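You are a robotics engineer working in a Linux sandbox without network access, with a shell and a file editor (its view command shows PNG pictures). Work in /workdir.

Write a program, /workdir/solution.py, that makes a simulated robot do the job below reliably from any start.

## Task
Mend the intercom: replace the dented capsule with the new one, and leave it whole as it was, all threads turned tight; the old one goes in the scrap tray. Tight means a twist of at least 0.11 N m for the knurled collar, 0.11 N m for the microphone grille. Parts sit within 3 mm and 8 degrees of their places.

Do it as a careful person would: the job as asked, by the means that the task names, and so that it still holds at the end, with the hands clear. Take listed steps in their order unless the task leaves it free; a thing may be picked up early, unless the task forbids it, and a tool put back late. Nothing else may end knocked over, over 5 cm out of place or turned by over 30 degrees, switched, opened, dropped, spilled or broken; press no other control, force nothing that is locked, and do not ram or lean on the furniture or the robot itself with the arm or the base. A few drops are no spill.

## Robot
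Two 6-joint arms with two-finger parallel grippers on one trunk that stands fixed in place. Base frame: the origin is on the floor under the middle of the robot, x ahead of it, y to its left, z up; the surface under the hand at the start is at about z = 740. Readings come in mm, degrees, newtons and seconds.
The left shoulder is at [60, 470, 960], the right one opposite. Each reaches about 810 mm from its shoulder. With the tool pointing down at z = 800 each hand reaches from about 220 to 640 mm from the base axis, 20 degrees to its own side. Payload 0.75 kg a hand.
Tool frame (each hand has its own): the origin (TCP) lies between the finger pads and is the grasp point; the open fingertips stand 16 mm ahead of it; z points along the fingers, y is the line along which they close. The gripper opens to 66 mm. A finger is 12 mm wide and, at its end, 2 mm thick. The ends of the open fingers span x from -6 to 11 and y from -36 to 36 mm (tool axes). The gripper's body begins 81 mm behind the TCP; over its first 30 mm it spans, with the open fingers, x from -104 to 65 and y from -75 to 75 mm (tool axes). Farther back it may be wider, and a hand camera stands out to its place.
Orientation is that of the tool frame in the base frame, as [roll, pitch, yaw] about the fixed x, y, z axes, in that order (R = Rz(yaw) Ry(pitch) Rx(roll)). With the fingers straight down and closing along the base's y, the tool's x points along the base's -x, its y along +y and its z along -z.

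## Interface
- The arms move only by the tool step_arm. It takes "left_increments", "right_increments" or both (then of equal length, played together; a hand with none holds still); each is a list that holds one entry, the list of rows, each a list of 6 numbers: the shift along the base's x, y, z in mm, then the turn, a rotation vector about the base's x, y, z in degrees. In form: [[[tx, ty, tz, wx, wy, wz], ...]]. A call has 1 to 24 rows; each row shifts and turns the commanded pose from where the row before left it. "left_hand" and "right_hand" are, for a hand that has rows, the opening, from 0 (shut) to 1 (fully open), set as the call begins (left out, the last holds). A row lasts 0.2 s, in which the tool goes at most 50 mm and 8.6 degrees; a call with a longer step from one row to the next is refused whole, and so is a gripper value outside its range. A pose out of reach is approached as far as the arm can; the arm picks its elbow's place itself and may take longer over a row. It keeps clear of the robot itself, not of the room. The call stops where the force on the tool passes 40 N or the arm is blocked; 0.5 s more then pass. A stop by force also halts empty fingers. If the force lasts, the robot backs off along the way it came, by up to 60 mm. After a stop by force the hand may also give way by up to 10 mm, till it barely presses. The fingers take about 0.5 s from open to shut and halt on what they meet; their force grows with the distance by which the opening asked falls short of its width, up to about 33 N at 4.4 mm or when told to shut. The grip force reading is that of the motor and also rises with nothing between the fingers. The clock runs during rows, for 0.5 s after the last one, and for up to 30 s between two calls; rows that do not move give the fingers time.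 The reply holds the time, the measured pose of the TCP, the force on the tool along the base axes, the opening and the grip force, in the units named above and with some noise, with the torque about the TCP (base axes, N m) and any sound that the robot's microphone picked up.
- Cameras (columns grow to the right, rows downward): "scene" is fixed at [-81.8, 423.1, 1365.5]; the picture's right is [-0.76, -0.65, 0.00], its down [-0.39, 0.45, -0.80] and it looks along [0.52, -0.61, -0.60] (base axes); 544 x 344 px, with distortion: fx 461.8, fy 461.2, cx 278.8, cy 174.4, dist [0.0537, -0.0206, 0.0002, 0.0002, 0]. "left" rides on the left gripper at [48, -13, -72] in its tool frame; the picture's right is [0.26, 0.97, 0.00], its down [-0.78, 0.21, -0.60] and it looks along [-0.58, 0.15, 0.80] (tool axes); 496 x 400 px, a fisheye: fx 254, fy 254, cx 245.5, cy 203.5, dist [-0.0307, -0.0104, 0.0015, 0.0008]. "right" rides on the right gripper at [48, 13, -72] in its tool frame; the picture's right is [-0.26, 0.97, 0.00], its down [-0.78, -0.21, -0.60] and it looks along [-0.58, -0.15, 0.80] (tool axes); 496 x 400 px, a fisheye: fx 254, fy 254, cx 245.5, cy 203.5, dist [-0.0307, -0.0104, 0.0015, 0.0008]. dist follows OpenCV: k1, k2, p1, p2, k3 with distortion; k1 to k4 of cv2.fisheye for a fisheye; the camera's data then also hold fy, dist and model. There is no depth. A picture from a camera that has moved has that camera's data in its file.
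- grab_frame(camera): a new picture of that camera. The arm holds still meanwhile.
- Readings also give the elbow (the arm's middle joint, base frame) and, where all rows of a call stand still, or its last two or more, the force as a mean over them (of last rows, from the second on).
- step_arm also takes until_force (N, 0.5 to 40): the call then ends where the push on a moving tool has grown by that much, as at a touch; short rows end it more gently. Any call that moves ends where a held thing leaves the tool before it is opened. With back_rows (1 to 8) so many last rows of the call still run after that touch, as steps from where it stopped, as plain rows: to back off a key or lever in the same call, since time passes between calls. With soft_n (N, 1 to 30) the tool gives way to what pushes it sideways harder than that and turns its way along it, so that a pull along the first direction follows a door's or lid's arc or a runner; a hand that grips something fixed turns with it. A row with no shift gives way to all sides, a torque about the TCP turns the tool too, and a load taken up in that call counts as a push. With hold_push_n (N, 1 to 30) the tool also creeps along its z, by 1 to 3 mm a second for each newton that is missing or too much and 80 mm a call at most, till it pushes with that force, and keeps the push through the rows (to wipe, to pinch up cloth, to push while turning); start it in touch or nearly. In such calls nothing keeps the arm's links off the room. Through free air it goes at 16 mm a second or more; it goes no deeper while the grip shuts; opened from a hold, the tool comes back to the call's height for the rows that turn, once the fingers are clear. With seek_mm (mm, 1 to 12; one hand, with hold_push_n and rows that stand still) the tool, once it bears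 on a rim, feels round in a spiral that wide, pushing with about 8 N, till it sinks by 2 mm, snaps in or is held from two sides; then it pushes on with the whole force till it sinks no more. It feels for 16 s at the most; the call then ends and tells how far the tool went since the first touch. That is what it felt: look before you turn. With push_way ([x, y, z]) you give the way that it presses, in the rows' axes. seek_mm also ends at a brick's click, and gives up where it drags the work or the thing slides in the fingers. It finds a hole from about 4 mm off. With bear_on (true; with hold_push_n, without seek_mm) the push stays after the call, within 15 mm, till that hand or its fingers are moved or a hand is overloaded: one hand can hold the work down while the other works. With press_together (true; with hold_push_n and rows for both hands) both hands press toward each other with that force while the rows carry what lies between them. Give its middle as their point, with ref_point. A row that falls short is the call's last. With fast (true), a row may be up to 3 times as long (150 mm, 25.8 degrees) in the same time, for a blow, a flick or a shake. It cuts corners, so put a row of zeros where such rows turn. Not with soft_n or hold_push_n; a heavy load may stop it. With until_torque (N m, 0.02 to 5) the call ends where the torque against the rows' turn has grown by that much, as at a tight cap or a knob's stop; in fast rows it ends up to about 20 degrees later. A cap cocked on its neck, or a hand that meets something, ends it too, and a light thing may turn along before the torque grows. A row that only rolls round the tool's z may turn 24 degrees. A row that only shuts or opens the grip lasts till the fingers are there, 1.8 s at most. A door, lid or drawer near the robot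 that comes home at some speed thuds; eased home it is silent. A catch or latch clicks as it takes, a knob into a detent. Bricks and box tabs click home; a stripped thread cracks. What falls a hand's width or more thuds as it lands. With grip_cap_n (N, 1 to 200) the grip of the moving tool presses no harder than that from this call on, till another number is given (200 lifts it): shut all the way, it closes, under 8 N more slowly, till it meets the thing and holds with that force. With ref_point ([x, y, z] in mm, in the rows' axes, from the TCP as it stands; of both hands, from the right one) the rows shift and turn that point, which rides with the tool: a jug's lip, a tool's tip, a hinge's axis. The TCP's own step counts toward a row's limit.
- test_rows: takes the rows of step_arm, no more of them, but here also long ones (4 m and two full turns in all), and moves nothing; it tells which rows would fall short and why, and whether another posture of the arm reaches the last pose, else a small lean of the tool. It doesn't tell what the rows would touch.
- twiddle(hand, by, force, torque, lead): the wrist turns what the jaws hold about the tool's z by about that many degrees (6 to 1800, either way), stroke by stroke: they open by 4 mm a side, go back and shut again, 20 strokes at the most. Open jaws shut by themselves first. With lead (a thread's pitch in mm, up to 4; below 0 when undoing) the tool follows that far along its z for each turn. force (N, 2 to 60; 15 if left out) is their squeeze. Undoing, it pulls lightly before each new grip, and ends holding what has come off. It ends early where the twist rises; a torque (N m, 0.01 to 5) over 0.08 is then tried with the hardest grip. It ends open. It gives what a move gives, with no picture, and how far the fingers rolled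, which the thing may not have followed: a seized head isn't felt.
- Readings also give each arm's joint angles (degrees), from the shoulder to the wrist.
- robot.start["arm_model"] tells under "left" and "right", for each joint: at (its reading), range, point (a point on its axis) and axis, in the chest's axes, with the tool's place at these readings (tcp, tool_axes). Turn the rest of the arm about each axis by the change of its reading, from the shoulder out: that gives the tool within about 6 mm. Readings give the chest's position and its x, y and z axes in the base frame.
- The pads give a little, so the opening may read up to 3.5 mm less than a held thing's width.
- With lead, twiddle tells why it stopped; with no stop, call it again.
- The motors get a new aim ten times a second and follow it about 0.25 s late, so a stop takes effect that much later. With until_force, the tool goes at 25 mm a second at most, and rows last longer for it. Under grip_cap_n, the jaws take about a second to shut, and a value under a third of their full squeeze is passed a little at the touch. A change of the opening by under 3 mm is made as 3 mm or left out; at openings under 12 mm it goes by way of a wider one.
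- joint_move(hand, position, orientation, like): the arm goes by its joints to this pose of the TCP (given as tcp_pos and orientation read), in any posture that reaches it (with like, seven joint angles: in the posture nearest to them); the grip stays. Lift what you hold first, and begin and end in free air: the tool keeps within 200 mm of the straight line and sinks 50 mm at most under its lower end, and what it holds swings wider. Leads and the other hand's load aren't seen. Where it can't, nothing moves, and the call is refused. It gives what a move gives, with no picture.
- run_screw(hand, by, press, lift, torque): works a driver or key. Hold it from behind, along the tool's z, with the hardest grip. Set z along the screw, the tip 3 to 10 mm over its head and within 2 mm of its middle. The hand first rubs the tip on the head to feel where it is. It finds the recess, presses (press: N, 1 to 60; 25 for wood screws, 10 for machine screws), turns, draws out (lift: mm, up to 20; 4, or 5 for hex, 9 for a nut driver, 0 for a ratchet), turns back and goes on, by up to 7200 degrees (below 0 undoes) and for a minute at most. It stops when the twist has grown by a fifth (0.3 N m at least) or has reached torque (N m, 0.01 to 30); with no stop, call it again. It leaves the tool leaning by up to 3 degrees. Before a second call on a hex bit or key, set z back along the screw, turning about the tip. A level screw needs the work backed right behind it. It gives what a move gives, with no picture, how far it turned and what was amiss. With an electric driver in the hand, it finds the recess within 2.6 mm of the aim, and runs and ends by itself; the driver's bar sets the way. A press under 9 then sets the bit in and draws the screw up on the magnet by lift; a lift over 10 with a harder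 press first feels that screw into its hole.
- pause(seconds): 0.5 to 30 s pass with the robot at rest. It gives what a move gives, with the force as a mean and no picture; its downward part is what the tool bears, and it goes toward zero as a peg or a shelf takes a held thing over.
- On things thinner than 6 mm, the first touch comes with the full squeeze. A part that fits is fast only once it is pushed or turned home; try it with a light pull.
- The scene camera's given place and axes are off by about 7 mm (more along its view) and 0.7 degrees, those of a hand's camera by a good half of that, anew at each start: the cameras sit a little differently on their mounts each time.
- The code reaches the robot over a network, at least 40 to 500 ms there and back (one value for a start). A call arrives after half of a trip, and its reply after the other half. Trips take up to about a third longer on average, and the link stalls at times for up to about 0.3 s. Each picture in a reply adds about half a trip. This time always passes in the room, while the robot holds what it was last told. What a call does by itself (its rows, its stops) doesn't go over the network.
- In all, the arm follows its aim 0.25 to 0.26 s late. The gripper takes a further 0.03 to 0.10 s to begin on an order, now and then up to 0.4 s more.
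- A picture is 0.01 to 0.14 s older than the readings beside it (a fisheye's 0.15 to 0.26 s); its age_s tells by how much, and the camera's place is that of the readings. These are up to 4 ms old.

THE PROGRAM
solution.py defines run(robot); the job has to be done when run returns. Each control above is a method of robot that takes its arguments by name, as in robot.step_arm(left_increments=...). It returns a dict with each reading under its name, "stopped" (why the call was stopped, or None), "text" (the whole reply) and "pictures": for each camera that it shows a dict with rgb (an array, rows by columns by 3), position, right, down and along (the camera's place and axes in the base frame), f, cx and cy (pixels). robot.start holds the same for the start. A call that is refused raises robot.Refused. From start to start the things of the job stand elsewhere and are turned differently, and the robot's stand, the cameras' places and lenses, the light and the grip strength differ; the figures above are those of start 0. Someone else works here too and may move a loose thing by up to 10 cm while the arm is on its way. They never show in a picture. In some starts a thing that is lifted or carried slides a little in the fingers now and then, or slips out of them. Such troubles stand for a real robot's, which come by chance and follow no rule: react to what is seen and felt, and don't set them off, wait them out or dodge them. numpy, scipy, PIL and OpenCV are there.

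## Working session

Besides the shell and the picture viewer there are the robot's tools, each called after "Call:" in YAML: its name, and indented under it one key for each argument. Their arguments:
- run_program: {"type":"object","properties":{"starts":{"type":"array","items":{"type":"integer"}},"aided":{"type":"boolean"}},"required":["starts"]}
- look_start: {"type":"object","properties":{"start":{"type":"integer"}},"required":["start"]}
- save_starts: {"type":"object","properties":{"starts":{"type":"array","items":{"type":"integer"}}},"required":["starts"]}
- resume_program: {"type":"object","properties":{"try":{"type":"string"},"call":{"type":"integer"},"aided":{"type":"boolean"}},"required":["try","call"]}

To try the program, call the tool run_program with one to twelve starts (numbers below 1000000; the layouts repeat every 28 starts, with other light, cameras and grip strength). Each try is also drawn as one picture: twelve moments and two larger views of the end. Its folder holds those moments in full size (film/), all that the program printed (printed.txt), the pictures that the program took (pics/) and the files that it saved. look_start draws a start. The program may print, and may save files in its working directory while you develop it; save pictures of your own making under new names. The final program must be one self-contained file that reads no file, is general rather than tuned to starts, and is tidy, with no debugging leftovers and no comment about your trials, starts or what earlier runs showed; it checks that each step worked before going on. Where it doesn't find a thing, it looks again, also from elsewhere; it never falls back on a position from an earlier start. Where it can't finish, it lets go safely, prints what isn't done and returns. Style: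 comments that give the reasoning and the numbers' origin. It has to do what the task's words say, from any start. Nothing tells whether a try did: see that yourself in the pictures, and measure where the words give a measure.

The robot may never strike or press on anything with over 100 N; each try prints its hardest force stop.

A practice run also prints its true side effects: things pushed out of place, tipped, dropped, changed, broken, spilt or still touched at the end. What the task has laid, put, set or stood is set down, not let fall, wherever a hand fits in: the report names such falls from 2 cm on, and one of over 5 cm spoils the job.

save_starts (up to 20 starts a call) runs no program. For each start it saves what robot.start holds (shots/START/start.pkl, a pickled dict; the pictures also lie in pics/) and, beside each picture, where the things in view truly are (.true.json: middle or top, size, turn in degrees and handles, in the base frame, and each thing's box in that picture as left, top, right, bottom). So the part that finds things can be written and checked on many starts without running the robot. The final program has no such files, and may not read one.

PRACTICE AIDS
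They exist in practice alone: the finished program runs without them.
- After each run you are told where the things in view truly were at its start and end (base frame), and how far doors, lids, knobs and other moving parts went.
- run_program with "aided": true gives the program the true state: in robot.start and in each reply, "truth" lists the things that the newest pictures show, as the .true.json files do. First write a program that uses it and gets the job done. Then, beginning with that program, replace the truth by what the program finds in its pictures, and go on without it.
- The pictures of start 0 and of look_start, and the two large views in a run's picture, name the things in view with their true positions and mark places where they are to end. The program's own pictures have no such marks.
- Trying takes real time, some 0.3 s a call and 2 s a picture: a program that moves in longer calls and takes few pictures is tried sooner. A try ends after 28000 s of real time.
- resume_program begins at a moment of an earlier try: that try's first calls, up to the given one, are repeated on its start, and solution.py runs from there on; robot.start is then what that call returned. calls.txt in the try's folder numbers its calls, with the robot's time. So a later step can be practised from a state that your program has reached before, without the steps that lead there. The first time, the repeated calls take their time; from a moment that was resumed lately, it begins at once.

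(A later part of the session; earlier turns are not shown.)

```bash
cd /workdir && ls && wc -l dev/*.py && cat dev/p00_head.py dev/p25_parts.py dev/p30_arm.py
```

```text
dev
dev_old1
dev_old2
pics
runs
shots
solution.py
st.pkl
start0
tools
    10 dev/b1.py
    12 dev/b2.py
    18 dev/b3.py
    18 dev/b4.py
    14 dev/b5.py
    93 dev/dbg.py
    24 dev/e1.py
    15 dev/e2.py
    11 dev/e3.py
    25 dev/e4.py
    19 dev/e5.py
    26 dev/e6.py
    22 dev/e7.py
    18 dev/e8.py
    25 dev/e9.py
     1 dev/go.py
    56 dev/lib0.py
    36 dev/lib1.py
    61 dev/p00_head.py
   140 dev/p10_view.py
    90 dev/p15_mount.py
   218 dev/p20_shape.py
    41 dev/p25_parts.py
   266 dev/p30_arm.py
    92 dev/p40_scene.py
   306 dev/p50_hand.py
   438 dev/p60_job.py
    24 dev/x1.py
    20 dev/x10.py
    15 dev/x11.py
    13 dev/x12.py
    10 dev/x13.py
    24 dev/x14.py
    18 dev/x2.py
    23 dev/x3.py
    21 dev/x4.py
    19 dev/x5.py
    24 dev/x6.py
    18 dev/x7.py
    17 dev/x8.py
    10 dev/x9.py
    84 dev/xlib.py
  2435 total
from copy import copy
from functools import partial

import numpy as np
import cv2
from scipy import ndimage
from scipy.spatial.transform import Rotation

X, Y, UP = np.eye(3)
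DOWN = np.diag([-1., 1., -1.])      # tool axes with the fingers straight down


def turn(vector):
    """Rotation matrix of a rotation vector in degrees."""
    return Rotation.from_rotvec(np.asarray(vector, float), degrees=True).as_matrix()


def turn_of(matrix):
    """Rotation vector, in degrees, of a rotation matrix."""
    return Rotation.from_matrix(matrix).as_rotvec(degrees=True)


def wrap(degrees):
    return (degrees + 180) % 360 - 180


def heading(v):
    """The bearing of a vector seen from above, in degrees."""
    return float(np.degrees(np.arctan2(v[1], v[0])))


def flat(v):
    return np.asarray(v, float) * [1, 1, 0]


def norm(v):
    return float(np.linalg.norm(v))


def unit(v):
    v = np.asarray(v, float)
    return v / (np.linalg.norm(v, axis=-1, keepdims=True) + 1e-12)


def swing(a, b):
    """The smallest rotation that takes direction a to direction b."""
    a, b = unit(a), unit(b)
    axis = np.cross(a, b)
    return turn(unit(axis) * np.degrees(np.arctan2(norm(axis), a @ b)))


def angle(a, b):
    return float(np.degrees(np.arccos(np.clip(unit(a) @ unit(b), -1, 1))))


def across(axis):
    """Two unit vectors that are square to the axis and to each other."""
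    u = unit(np.cross(axis, [0, 1, 0] if abs(axis[1]) < 0.8 else [1, 0, 0]))
    return u, np.cross(axis, u)


# ---------------------------------------------------------------- the parts

class Part(Shape):
    """A shape that gets handled.

    seat: the height of its foot over the stand's foot; entry: the same where the close fit begins.
    grip: where the pads take it, over its own foot.
    x: where its axis lies across the pads, in tool axes; what gets turned must lie on the tool's axis.
    force, shut: the squeeze in N and the opening asked; the foam and the rubber go out of round in a harder grip.
    """

    def __init__(self, name, *shape, seat, entry, grip, x, force=200., shut=0., **paint):
        super().__init__(*shape, **paint)
        self.name, self.seat, self.entry, self.grip, self.x, self.force, self.shut = name, seat, entry, grip, x, force, shut
        self.opening = min(2 * self.radius + 17, 66.)


# Profiles measured in hand-camera pictures from many sides (radius, height in mm).
STAND = Shape([(0, 0), (55.7, 0.6), (56, 9.1), (24.7, 15.7), (18.8, 21.7), (24.6, 54.3), (24.6, 62), (0, 62)],
              [(23.9, 19.6), (56, 9.1)], range(7, 13), blue=[(52, 10), (42, 12.2), (32, 14.3)])
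BOSS = Shape([(0, 0), (20.5, 0), (21.1, 4.6), (19, 6), (0, 6)], (), (2, 5, 6))
SOCKET = Shape([(0, 0), (14, 0), (13.7, 7.1), (8.2, 7.1), (8.2, 1), (0, 1)], [(8.2, 7.15)], (2, 6))
BARE = [(STAND, 0), (BOSS, 62), (SOCKET, 68)]
OLD = Part('dented capsule',
           [(0, 0), (7.7, 0), (7.7, 7), (13.1, 7), (13, 8.1), (10.2, 8.6), (9.8, 30.2), (0, 30.2)], [(9.2, 30.3)],
           seat=69, entry=76, grip=21.5, x=4, brown=[(10.1, 17), (10, 25), (6, 30.2)], black=[(7.7, 3), (4, 0)])
NEW = Part('new capsule',
           [(0, 0), (7.9, 0), (7.9, 7), (13.1, 7), (12.8, 8), (10.2, 8.6), (10.2, 28.9), (7.5, 31), (0, 31)],
           [(7.2, 31), (10.3, 19.4), (10.2, 23.9)], seat=69, entry=76, grip=17, x=3,
           yellow=[(4, 31)], black=[(7.9, 3), (4, 0)], blue=[(10.2, 21.6)], brass=[(11.7, 8.3), (11, 7)])
RING = Part('shock ring', [(10.4, 0), (13.5, 0), (13.4, 5.5), (10.4, 5.7), (10.4, 0)],
            seat=78, entry=100, grip=6.5, x=4, force=4., shut=22., orange=[(13.5, 2.7), (12, 5.6), (12, 0)])
COLLAR = Part('knurled collar', [(14, 0), (17.9, 0), (17.8, 18.3), (10.4, 19.4), (10.4, 16), (14, 16), (14, 0)], (), (0, 10),
              seat=68, entry=85, grip=9, x=0, brass=[(17.9, 6), (17.9, 13), (15.5, 18.7), (12.5, 19.1), (16, 0)])
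FILTER = Part('pop filter', [(0, 0), (17.2, 0), (16.9, 16.2), (14, 21.1), (0, 21.6)],
              seat=88, entry=100, grip=11, x=3, force=10., shut=31., yellow=[(17.1, 8), (11, 21.3), (5, 21.5), (10, 0)])
GRILLE = Part('grille', [(0, 0), (25.1, 0), (25.1, 47.3), (22.5, 54.5), (0, 57)], [(22.3, 54.7), (25.1, 0)], (2, 7),
              seat=62, entry=68, grip=27, x=0, steel=[(25.1, 10), (25.1, 25), (25.1, 40), (18, 55), (9, 56)])
STACKING = [(OLD, NEW), (RING,), (COLLAR,), (FILTER,), (GRILLE,)]       # as the leaflet shows it


# ---------------------------------------------------------------- the arms

JOINTS = [0, 1, 3, 4, 5, 6]     # the third of the seven readings is no joint
ROLL = 160.                     # the last joint's range, less a margin of 15 degrees
OPEN = 66.                      # mm between the open pads
# N m for each degree that a joint trails its aim, found by pressing on the table.
STIFF = np.array([0.75, 4.6, 4.0, 0.18, 0.65, 0.18])


class Trouble(Exception):
    """A step did not work; the text tells what is amiss."""


class Lost(Trouble):
    """A thing is not where it should be."""

    def __init__(self, shape):
        super().__init__(f'the {getattr(shape, "name", "microphone")} is not where it was')
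        self.shape = shape


class Arm:
    """One arm. Poses are (position, axes) as read, with the axes corrected by `lean`.

    Each joint trails its aim by a sag, plus or minus a slack that depends on the way it last
    went. Both are measured here and added to the aim, so that short moves run straight.
    """

    def __init__(self, robot, hand):
        self.robot, self.hand, self.model = robot, hand, robot.start['arm_model'][hand]
        self.mount, self.tilt = Mount(hand), np.zeros(3)
        self.shoulder = np.array(self.model['point'][1]) + robot.start['chest position']
        self.slack = np.array([0.1, 0.6, 0.35, 0.1, 0.2, 0.15])     # degrees, till measure_slack has run
        self.sag, self.way = np.zeros(6), np.zeros(6)
        self.aim, self.heard = None, ''
        self.read(robot.start)

    def read(self, reply):
        self.reply = reply
        self.heard += ' '.join(line for line in reply.get('text', '').splitlines() if line.startswith(('heard', 'stopped')))
        value = {key[len(self.hand) + 1:]: reply[key] for key in reply if key.startswith(self.hand + '_')}
        self.p = np.array(value['tcp_pos'], float)
        self.R_read = Rotation.from_euler('xyz', value['orientation'], degrees=True).as_matrix()
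        self.q = self.joints_for(self.p, self.R_read, np.array(value['joint angles'], float)[JOINTS])
        self.width = float(value['gripper_width'])
        self.force = np.array(value.get('mean force', value['ft_force']), float)
        self.torque = np.array(value['torque'], float)

    def bearing(self, p):
        return heading(p - self.shoulder)

    def lean(self, p):
        """How the tool truly leans from its reading. That stems from the joints, so it swings with the arm."""
        return turn(turn(UP * self.bearing(p)) @ self.tilt)

    @property
    def R(self):
        return self.lean(self.p) @ self.R_read

    def chain(self, q):
        """The tool's position and axes at these joint angles, and the joints' points and axes."""
        R, t = np.eye(3), np.array(self.robot.start['chest position'], float)
        points, axes = [], []
        for j, reading in zip(JOINTS, q):
            point, axis = np.array(self.model['point'][j]), unit(self.model['axis'][j])
            points.append(R @ point + t)
            axes.append(R @ axis)
            step = turn(axis * (reading - self.model['at'][j]))
            R, t = R @ step, t + R @ (point - step @ point)
        tool = Rotation.from_matrix(np.transpose(self.model['tool_axes'])).as_matrix()
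        return R @ self.model['tcp'] + t, R @ tool, np.array(points), np.array(axes)

    def joints_for(self, p, R, q):
        """The joint angles nearest to q that give this pose as read (Newton's method)."""
        for _ in range(25):
            at, axes_now, points, axes = self.chain(q)
            miss = np.r_[p - at, turn_of(R @ axes_now.T)]
            if np.abs(miss).max() < 1e-3:
                break
            jacobian = np.c_[np.radians(np.cross(axes, at - points)), axes].T
            step = np.linalg.solve(jacobian.T @ jacobian + 1e-4 * np.eye(6), jacobian.T @ miss)
            q = q + step * min(1, 25 / np.abs(step).max())
        return q

    def sync(self):
        """A joint move sets the commanded pose outright, so that it is known from then on."""
        p, R = self.chain(self.q + self.sag)[:2]
        orientation = Rotation.from_matrix(R).as_euler('xyz', degrees=True)
        self.read(self.robot.joint_move(hand=self.hand, position=p.tolist(), orientation=orientation.tolist(),
                                        like=np.insert(self.q, 2, 0).tolist()))
        self.aim = p, R

    def send(self, aims, **options):
        """Leads the commanded pose through these poses, a row for each; tells if it was stopped."""
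        rows, (p, R) = [], self.aim
        for next_p, next_R in aims:
            row = np.r_[next_p - p, turn_of(next_R @ R.T)]
            limit = 23 if norm(row[:3]) < 0.5 and norm(np.cross(row[3:], R[:, 2])) < 0.05 else 8.4
            parts = int(max(norm(row[:3]) / 48, norm(row[3:]) / limit)) + 1
            rows += [row / parts] * parts
            p, R = next_p, next_R
        for first in range(0, len(rows), 24):
            some = rows[first:first + 24]
            self.read(self.robot.step_arm(**{self.hand + '_increments': [np.array(some).tolist()]}, **options))
            for row in some:
                self.aim = self.aim[0] + row[:3], turn(row[3:]) @ self.aim[1]
            if 'now the measured one' in self.reply['text']:
                self.aim = self.p.copy(), self.R_read
            if 'out of reach' in self.reply['text']:
                self.sync()
                return True
            if self.reply['stopped']:
                return True
        return False

    def path(self, p, R, pace, spin=8., ease=True):
        """Joint angles along the straight way to a pose, at most pace mm and spin degrees a row.

        The last joint turns on its own, the way round that keeps it in its range.
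        """
        goal = self.lean(p).T @ R
        shift, tip = p - self.p, turn_of(swing(self.R_read[:, 2], goal[:, 2]))

        def along(shares):
            path = [self.q]
            for s in shares:
                path.append(self.joints_for(self.p + s * shift, turn(s * tip) @ self.R_read, path[-1]))

        end = along([0.25, 0.5, 0.75, 1])[-1, 5] + turn_of(self.R_read.T @ turn(-tip) @ goal)[2]
        end = np.clip(wrap(end), -ROLL - 8, ROLL + 8)
        count = max(norm(shift) / pace, (norm(tip) + abs(end - self.q[5])) / spin, 0.1)
        count = int(np.ceil(count * (1.3 if ease else 1)))
        shares = np.arange(1, count + 1) / count
        if ease:
            # Slowing down at the end lets the joints catch up, so that the miss shows the sag.
            shares = shares + 0.9 * shares ** 2 * (1 - shares)
        path = along(shares)
        path[1:, 5] = self.q[5] + shares * (end - self.q[5])
        return path

    def follow(self, path, learn=1., relax=True, **options):
        """Runs the joints along a path; a row of its own first takes up the slack.

        learn is the share of the miss that is put down to sag. relax ends with the aim in the
        middle of the slack, since a joint that is left at its edge creeps on.
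        """
        aims, turned = [], path[0]
        for q in path[1:]:
            back = (np.abs(q - turned) > 0.03) & (np.sign(q - turned) != self.way)
            self.way = np.where(back, np.sign(q - turned), self.way)
            if back.any() and not aims:
                aims.append(turned + self.sag + self.slack * self.way)
            turned = np.where(np.sign(q - turned) == self.way, q, turned)
            aims.append(turned + self.sag + self.slack * self.way)
        way = self.way
        if relax:
            aims += [aims[-1], turned + self.sag]
            self.way = np.zeros(6)
        stopped = self.send([self.chain(q)[:2] for q in aims], **options)
        if not stopped:
            miss = learn * np.abs(way) * (turned - self.q)
            # After a long way the sag is new; after a short one, only the lead for that direction was off.
            change = np.maximum(miss * way / 2, -self.slack) * (np.abs(path[-1] - path[0]).max() < 4)
            self.sag, self.slack = self.sag + miss - change * way, self.slack + change
        return stopped

    def go(self, p, R=None, pace=35., spin=7.5, **options):
        if self.follow(self.path(np.asarray(p, float), self.R if R is None else R, pace, spin), **options):
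            raise Trouble('the arm was stopped on its way')

    def settle(self, p, R, within=0.5, tip=0 * UP):
        """Goes to a pose in free air, so that a point (tool axes) is right within so many mm, or twice that in z.

        Each joint that moves stops about 0.15 degrees off, by chance. So the last of the miss is
        trimmed away with one joint for each direction, and only with those that are still off.
        """
        for _ in range(3):
            if norm(p - self.p) < 2 and norm(turn_of(R @ self.R.T) * [1, 1, 0.3]) < 0.7:
                break
            self.go(p, R, pace=6, learn=0.6)
        trim = [0, 1, 4]        # waist, shoulder, wrist
        for attempt in range(14):
            at = self.p + self.R @ tip
            _, _, points, axes = self.chain(self.q)
            moves = np.radians(np.cross(axes, at - points))[trim]
            step = np.linalg.solve(moves.T, p + R @ tip - at)
            off = np.abs(step) * np.linalg.norm(moves, axis=1) > within * (0.8 + 0.04 * attempt) * np.array([1, 2, 1])
            if not off.any():
                break
            step[off] = np.linalg.lstsq((moves[off] * [1, 1, 1 if off[1] else 0]).T, p + R @ tip - at, rcond=None)[0]
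            self.follow([self.q, self.q + np.eye(6)[trim].T @ np.clip(step * off, -1, 1)], learn=0.5)

    def measure_slack(self):
        """Swings all joints by 2.5 degrees to and fro, well beyond their slack."""
        start, misses = self.q, []
        signs = np.array([1, -1, -1, 1, 1, 1])
        for way in (signs, -signs) * 3:
            goal = start + 1.25 * way
            self.follow(np.linspace(self.q, goal, 7), learn=0.)
            misses.append(goal - self.q)
        to, fro = np.mean(misses[0::2], 0), np.mean(misses[1::2], 0)
        self.slack = np.clip(self.slack + signs * (to - fro) / 2, 0.02, 2)
        self.sag = self.sag + (to + fro) / 2

    def feel(self, goal, R, step=1.5):
        """Goes toward the goal step by step till it meets something, and tells if it did.

        Friction makes the robot's own force stop fire in free air, so a touch is told instead by
        the tool falling behind by 2.2 mm, or the force rising by 3.5 N over what it was on the way.
        """
        way, q, lags, forces = unit(goal - self.p), self.q, [], []
        for p in np.linspace(self.p, goal, int(norm(goal - self.p) / step) + 2)[1:]:
            q, before = self.joints_for(p, self.lean(p).T @ R, q), q
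            stopped = self.follow(np.linspace(before, q, 3), learn=0., relax=False)
            lags.append((p - self.p) @ way)
            forces.append(-self.force @ way)
            if stopped or lags[-1] > 2.2 + np.clip(np.median(lags[:-2] or [0.5]), -1, 1.5) or (
                    len(forces) > 3 and forces[-1] > np.median(forces[1:-1]) + 3.5):
                return True
        return False

    def push(self, force, q=None):
        """Pushes with this force (N, base axes) and no other, from these joint angles; tells if stopped.

        A lower aim alone would push aside as well, since the joints differ in stiffness.
        """
        q = self.q if q is None else q
        at, _, points, axes = self.chain(q)
        lead = np.cross(axes, at - points) @ force / 1000 / STIFF
        self.way = np.zeros(6)
        return self.send([self.chain(q + self.sag + lead + self.slack * np.clip(lead / 0.1, -1, 1))[:2]] * 3)

    def relax(self):
        self.push(np.zeros(3))

    def roll(self, degrees):
        """Turns the last joint alone, which keeps the tool's place and any push."""
        p, R = self.aim
        return self.send([(p, R @ turn(UP * a)) for a in np.linspace(0, degrees, int(abs(degrees) / 20) + 2)[1:]])

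    def rock(self, vector, pivot):
        """Turns the aim by a rotation vector about a point."""
        (p, R), count = self.aim, int(norm(vector) / 2) + 1
        steps = [turn(vector * (i + 1) / count) for i in range(count)]
        return self.send([(pivot + step @ (p - pivot), step @ R) for step in steps])

    def grip(self, width, force=200.):
        """Opens to this width, or shuts (0) with at most this force."""
        self.send([self.aim], **{self.hand + '_hand': min(width / OPEN, 1.)}, grip_cap_n=force)

    def look(self):
        """A picture from the hand. It is up to 0.26 s old, but each call ends with half a second of rest."""
        picture = self.robot.grab_frame(camera=self.hand)['pictures'][self.hand]
        given, view = View(picture), self.mount.view(picture, self.width)
        R = given.R @ self.mount.nominal.T
        view.read = R, given.t - R @ (MOUNT_AT * [1, self.mount.side, 1])
        return self.placed(view)

    def placed(self, view):
        """Puts the camera where the reading that came with its picture, and the lean, have it."""
        view.tool = R, p = self.lean(view.read[1]) @ view.read[0], view.read[1]
        view.R, view.t = R @ self.mount.R, R @ self.mount.t + p
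        return view
```

```bash
cd /workdir && cat dev/p50_hand.py
```

```text
# ---------------------------------------------------------------- handling things

PAD = 11.       # the pads take a part this far ahead of the TCP, 5 mm from their tips
TOOL = 200.     # from the wrist to the TCP
REACH = 585.    # from the shoulder to the wrist; at 606 mm the elbow is straight and has no control
NEAR = 300.     # nearer than this to the trunk's axis, a leaning hand would meet the robot itself
MATCH = 0.46    # a fit on the right thing scores over 0.55, one on something else under 0.4
LEANS = (-62., 38.)     # beyond these, the gripper's body meets the table before the fingers do
BODY = np.array([(x, y, z) for x in np.linspace(-104, 65, 8) for y in np.linspace(-75, 75, 7) for z in (-81, -111)]
                + [(x, y, z) for x in (-45, 0, 45) for y in (-45, 0, 45) for z in (-140, -170, -200)]
                + [(x, y, -66) for x in (35, 60) for y in (0, 26)])       # the gripper, the wrist and the camera


def pose(yaw, lean=0.):
    """Tool axes with the fingers closing level. With lean > 0, the hand lies toward yaw with its camera on top."""
    return turn(UP * yaw) @ turn(Y * lean) @ DOWN


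class Hand:
    """The right hand among the things on the table; it takes them, carries them and sets them down."""

    def __init__(self, robot):
        self.arm = Arm(robot, 'right')
        self.on = [OLD, RING, COLLAR, FILTER, GRILLE]       # the parts on the stand
        self.loose = {}                                     # the others, each as it was last seen
        self.held = None                                    # the body in the fingers, in tool axes
        self.foot = self.table = self.tray = None           # the stand's foot, and what the survey finds

    def mic(self):
        return Body(BARE + [(part, part.seat) for part in self.on], self.foot)

    def bodies(self, but=None):
        return [body for part, body in self.loose.items() if part is not but]

    def on_table(self, body):
        return body.moved(np.eye(3), UP * (self.table.z - body.lowest()))

    # ------------------------------------------------------------ planning

    def crowding(self, p, R, opening, target=None):
        """A cost for the hand coming near the table, the leaflet or a thing, or the arm being stretched."""
        fingers = np.array([(x, side * min(opening / 2 + out, 75), z) for side in (-1, 1) for x, out, z in
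                            ((10, 3, 16), (-3, 3, 14), (15, 17, -20), (-10, 17, -20), (-22, 28, -40), (30, 30, -45))])
        columns = [(b.middle, norm([b.radius, b.height / 2 * norm(b.axis[:2])]), 2 * b.middle[2] - b.lowest())
                   for b in self.bodies(target)]
        if target is not STAND:
            columns += [(self.foot, 25, self.foot[2] + self.mic().height), (self.foot, 56, self.foot[2] + 16)]
        wrist = p - TOOL * R[:, 2]
        cost = 5 * max(max(norm(wrist + UP * up - self.arm.shoulder) for up in (0, 50)) - REACH, 0) ** 2
        cost += max(NEAR - 40 - norm(flat(wrist)), 0) ** 2
        forearm = wrist + np.arange(0, 250, 25)[:, None] * unit(self.arm.shoulder - wrist) - 30 * UP
        # The wanted gaps cover the error of a place seen from afar (about 10 mm) and of the tool's lean.
        for points, wanted in ((fingers @ R.T + p, 10), (forearm, 20), (BODY @ R.T + p, 25)):
            gaps = [self.table.off_leaflet(points)]
            gaps += [np.maximum(np.linalg.norm(flat(points - at), axis=1) - r, points[:, 2] - top) for at, r, top in columns]
            cost += sum(max(wanted - gap.min(), 0) ** 2 for gap in gaps)
        return cost + max(self.table.z + 14 - points[:, 2].min(), 0) ** 2

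    def choose(self, options, opening, target=None):
        """The best of some (cost, TCP, axes, ...) that the joints allow, with the crowding added to its cost."""
        ranked = sorted(((option[0] + self.crowding(*option[1:3], opening, target),) + option[1:] for option in options),
                        key=lambda option: option[0])
        for option in ranked[:40]:
            q = self.arm.path(option[1], option[2], 500, 45, ease=False)[-1]
            # The wrist keeps 25 degrees from being straight, where its joints would spin.
            if 25 < q[4] < 118 and abs(q[3]) < 110 and abs(q[5]) < ROLL + 7:
                return option
        raise Trouble('no pose of the arm reaches the place')

    def yaws(self, p):
        """All yaws, each with a small cost for leaving the one in which the lean was measured."""
        return [(abs(off) / 15, self.arm.bearing(p) + off) for off in range(-150, 151, 15)]

    def spots(self, room):
        """Free places on the mat within easy reach, nearest to the microphone first."""
        points = GRID[::3, ::3][self.table.room[::3, ::3] > room] + UP * self.table.z
        away = lambda p: np.linalg.norm(flat(points - p), axis=1)
        good = ((np.abs(away(self.arm.shoulder) - 430) < 100) & (away(0 * UP) > NEAR) & (away(self.foot) > 75 + room)
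                & (away(self.tray[0]) > 80 + room) & (self.table.off_leaflet(points) > 30 + room))
        for body in self.bodies():
            good &= away(body.middle) > 45 + room
        return points[good][np.argsort(away(self.foot)[good])]

    # ------------------------------------------------------------ moving and looking

    def safe_height(self):
        """At this height of the TCP, fingers and load pass 15 mm over the tallest thing."""
        hang = max(norm(self.held.foot), norm(self.held.at(self.held.height))) if self.held else 0
        return self.foot[2] + self.mic().height + 15 + max(hang, 25)

    def travel(self, p, R):
        """Goes up, across and down."""
        arm = self.arm
        if norm(flat(p - arm.p)) > 25 or angle(R[:, 2], arm.R[:, 2]) > 10:
            z = self.safe_height()
            if arm.p[2] < z - 3:
                arm.go(flat(arm.p) + UP * z)
            arm.go(flat(p) + UP * max(z, p[2]), R)
        elif angle(R[:, 0], arm.R[:, 0]) > 10:
            arm.go(flat(arm.p) + UP * max(arm.p[2], p[2]), R)
        arm.go(p, R, pace=20)

    def look_down(self, p, height, yaw=0.):
        """A picture of a place from above, or from as near as the arm and the leaflet allow."""
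        R, back = pose(self.arm.bearing(p) + yaw), unit(flat(self.arm.shoulder - p))
        p = flat(p) - 15 * R[:, 0] + UP * (self.foot[2] + height)
        for _ in range(60):
            if norm(p + UP * TOOL - self.arm.shoulder) < REACH - 10 and (
                    self.table is None or self.table.off_leaflet(np.r_[BODY, [16 * UP]] @ R.T + p).min() > 30):
                break
            p = p + 5 * back
        self.travel(p + unit(flat(p)) * max(NEAR - 40 - norm(flat(p)), 0), R)
        return self.arm.look()

    def see(self, view, body, radius, tilt=0.5):
        """The body as this picture shows it, within radius mm of where it should be."""
        others = [self.held.moved(*view.tool)] if self.held else []
        # Heights are read right to 4 mm with the tool upright, and to 16 mm with it leaning far.
        depth = min(radius, 4 + 14 * norm(view.tool[0][:2, 2]))
        seen = fit(view, search(view, body, radius, depth, tilt=tilt, others=others), tilt=tilt, others=others)
        if seen.match < MATCH:
            raise Lost(body.stack[0][0])
        return seen

    def see_mic(self, view, radius):
        """Updates the stand's place. The work is at its top, so any error of lean is left to its foot."""
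        seen = self.see(view, self.mic(), radius, 2.)
        self.foot = seen.at(seen.height - 10) - UP * (seen.height - 10)
        return self.mic()

    def sitting(self, view, part):
        """How far over its seat a part sits on the stand; None if it is not there."""
        rest = [Body(BARE + [(other, other.seat) for other in self.on if other is not part], self.foot)]
        seen = max((fit(view, Body(part, self.foot + UP * height), (0.3, 0.3, 3), 0.5, rest, (3, 2, 1.5))
                    for height in range(part.seat, part.entry + 4, 2)), key=lambda body: body.match)
        self.note = 'sit', part.name, seen.foot - self.foot - UP * part.seat, seen.support, seen.match
        return seen.foot[2] - self.foot[2] - part.seat if seen.match > MATCH else None

    def locate(self, part, near):
        """Looks for a loose part round a place, and then farther out."""
        stack = self.loose[part].stack if part in self.loose else part

        def allowed(p):
            return (self.table.at(self.table.mat, p) and self.table.off_leaflet(p) > -15 and norm(flat(p - self.foot)) > 35
                    and all(norm(flat(p - body.middle)) > body.radius + 8 for body in self.bodies(part)))

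        self.arm.grip(OPEN)
        for offset in ((0, 0), (100, 0), (-100, 0), (0, -150), (0, 150), (-120, -150), (-120, 150), (0, -300), (0, 300)):
            view = self.look_down(near + turn(UP * self.arm.bearing(near))[:, :2] @ offset, 165)
            found = find(view, stack, self.table.z, allowed, [self.mic()])
            if found and found[0].match > MATCH + 0.04:
                self.loose[part] = found[0]
                return
        raise Trouble(f'the {part.name} is nowhere to be seen')

    # ------------------------------------------------------------ taking and letting go

    def close_in(self, body, grip, x, R, see, backs=(50, 12, 0)):
        """Brings the open fingers round a body, looking at it from these distances on the way."""
        for count, back in enumerate(backs + (0, 0)):
            goal = body.at(grip) - R @ [x, 0, PAD + back]
            if back > 30 and count == 0:
                self.travel(goal, R)
            elif count < len(backs) or norm((goal - self.arm.p) * [1, 1, 0.6]) > 0.8:
                self.arm.settle(goal, R, within=1.2 if back else 0.6)
            else:
                break
            body = see(self.arm.look(), body, 22 if back > 30 else 4)
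        return body

    def shut(self, part, body):
        """Shuts the fingers on a body, softly first so as not to knock it over."""
        arm = self.arm
        held = body.moved(arm.R.T, -arm.R.T @ arm.p)
        for _ in range(5):      # under a light squeeze the fingers may take longer than the call
            width = arm.width
            arm.grip(part.shut, min(part.force, 6))
            if arm.width < 2 * body.radius + 1 and (not part.shut or arm.width > width - 1):
                break
        arm.grip(part.shut, part.force)
        # The pads bring it to the middle between them.
        self.held, arm.heard = Body(held.stack, held.foot * [1, 0, 1], held.axis * [1, 0, 1]), ''
        self.check_grip()

    def check_grip(self):
        """Every part is over 19 mm thick, and the opening reads 3.5 mm low at most."""
        if self.arm.width < 14 or 'left the tool' in self.arm.heard:
            self.drop()

    def drop(self):
        """Books the held part as lost, somewhere under the hand."""
        part, where = self.held.stack[0][0], self.held.moved(self.arm.R, self.arm.p)
        self.held = None
        if part not in self.on:
            self.loose[part] = self.on_table(Body(where.stack, where.foot))
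        raise Lost(part)

    def check_held(self, view):
        """Measures where the part sits in the fingers, in which it may have slid, or swung about the pads."""
        self.check_grip()
        part, view = self.held.stack[0][0], copy(view)
        # The work is done in tool axes, stretched so that a squashed part is round again.
        squash = np.array([1, min((self.arm.width + 0.7) / (2 * part.radius), 1) if part.shut else 1, 1])
        view.R, view.t = squash[:, None] * self.arm.mount.R, self.arm.mount.t / squash

        def best(swings, radius, tilt):
            guesses = [self.held.moved(E, PAD * UP - E @ (PAD * UP)) for E in (turn(Y * a) for a in swings)]
            return max((search(view, guess, radius, 0, (4, 0.3, 4), (0.1, tilt, 0.1), plane=Y) for guess in guesses),
                       key=lambda body: body.support + body.match)

        seen, swung = best([0], 2, 0.1), best([-24, -12, 0, 12, 24], 9, 5)
        self.note = seen, swung, self.held
        # A free fit of the lean is only good to 2 degrees, so it must be clearly better to count.
        if swung.support > seen.support + 0.12:
            seen = swung
        if seen.match > MATCH - 0.1:
            self.held = Body(seen.stack, seen.foot * [1, 0, 1], (seen if seen is swung else self.held).axis * [1, 0, 1])
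        elif painted(view, self.held.coat(view)) < 0.1 and part.shut:      # these fingers don't close on the loss
            self.drop()

    def held_lean(self):
        """By how much the held part leans when the tool is upright, counted as in pose."""
        return float(np.degrees(np.arctan2(-self.held.axis[0], -self.held.axis[2])))

    def let_go(self, back=45.):
        arm, where = self.arm, self.held.moved(self.arm.R, self.arm.p)
        arm.relax()
        arm.grip(self.held.stack[0][0].opening)
        self.held = None
        if back:
            arm.go(arm.p - back * arm.R[:, 2], pace=8)
        return where

    def pick(self, part, carrier=None):
        """Takes a loose part from the table, or from the carrier that it sits on.

        One that does not stand upright is taken with the hand leaning toward its top, as far as
        there is room, so that it can be set down more upright.
        """
        owner = carrier or part
        body = self.loose[owner]
        base = dict(body.stack)[part]
        tipped = angle(body.axis, UP)
        if tipped < 30:
            body = Body(body.stack, body.foot)
            turns = [(cost + 20 * -lean, yaw, lean) for cost, yaw in self.yaws(body.foot) for lean in (0, -15, -30, -45)]
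        elif tipped > 150:
            turns = [(cost, yaw, LEANS[1]) for cost, yaw in self.yaws(body.foot)]
        else:
            yaw = heading(body.axis)
            turns = [(0, yaw, LEANS[1])] + [(60 + 2 * abs(lean), yaw + flip, lean) for flip in (0, 180) for lean in range(-30, 31, 10)]
        _, _, R = self.choose([(cost, body.at(base + part.grip) - pose(*turn_) @ [part.x, 0, PAD], pose(*turn_))
                               for cost, *turn_ in turns], part.opening, owner)
        self.arm.grip(part.opening)
        tilt = 0.2 if tipped < 30 and R[2, 2] < -0.99 else 3.
        body = self.close_in(body, base + part.grip, part.x, R, lambda view, body, radius: self.see(view, body, radius, tilt))
        if carrier:
            self.loose[carrier], body = Body(carrier, body.foot), Body(part, body.at(base), body.axis)
        else:
            del self.loose[part]
        self.shut(part, body)
        self.arm.go(self.arm.p + 30 * UP, pace=3 if carrier else 8)
        self.check_held(self.arm.look())

    def set_down(self):
        """Sets the held part on a free place: upright, or else on its side where it can be righted."""
        part, lean = self.held.stack[0][0], self.held_lean()
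        side = angle(resting(self.held.stack, 0)[-1].axis, UP)
        tipped = next((t for t in (0, side, -side, 180, -180) if LEANS[0] - 8 < t - lean < LEANS[1] + 8), lean)
        easy = abs(tipped) < 1 and abs(lean) < 20
        options = []
        for rank, spot in enumerate(self.spots(40 if easy else 70)[:120:4]):
            # A leaning hand lies across the arm's line: there the wrist is far from straight.
            yaws = self.yaws(spot)[::2] if easy else [(0, self.arm.bearing(spot) + off) for off in (-90, 90)]
            for cost, yaw in yaws:
                R = pose(yaw, tipped - lean)
                hanging = self.held.moved(R, 0 * UP)
                p = spot - flat(hanging.middle) - UP * hanging.lowest()
                if tipped:
                    next_R = pose(heading(hanging.axis), LEANS[1])
                    cost += 5 * self.crowding(p + hanging.at(part.grip) - next_R @ [part.x, 0, PAD], next_R, part.opening)
                options.append((cost + 2 * rank, p, R))
        _, p, R = self.choose(options, part.opening)
        self.lower_at(p, R, 8 if easy else 16)
        self.loose[part] = self.on_table(self.let_go())

    def lower_at(self, p, R, doubt):
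        """Lowers the held part till it touches, within doubt mm of the TCP's being at p."""
        self.travel(p + UP * (doubt + 15), R)
        before = self.held.moved(R, p).lowest()
        self.check_held(self.arm.look())
        p = p + UP * (before - self.held.moved(R, p).lowest())
        self.arm.settle(p + UP * doubt, R, within=1.5)
        self.arm.feel(p - UP * (3 if self.held.stack[0][0].shut else doubt), R)

    def fetch(self, part):
        """Ends with the part in the fingers, upright and in line with the tool."""
        for _ in range(5):
            if not self.held:
                self.pick(part)
            if abs(self.held_lean()) < 6:
                return
            self.set_down()
        raise Trouble(f'the {part.name} could not be taken upright')
```

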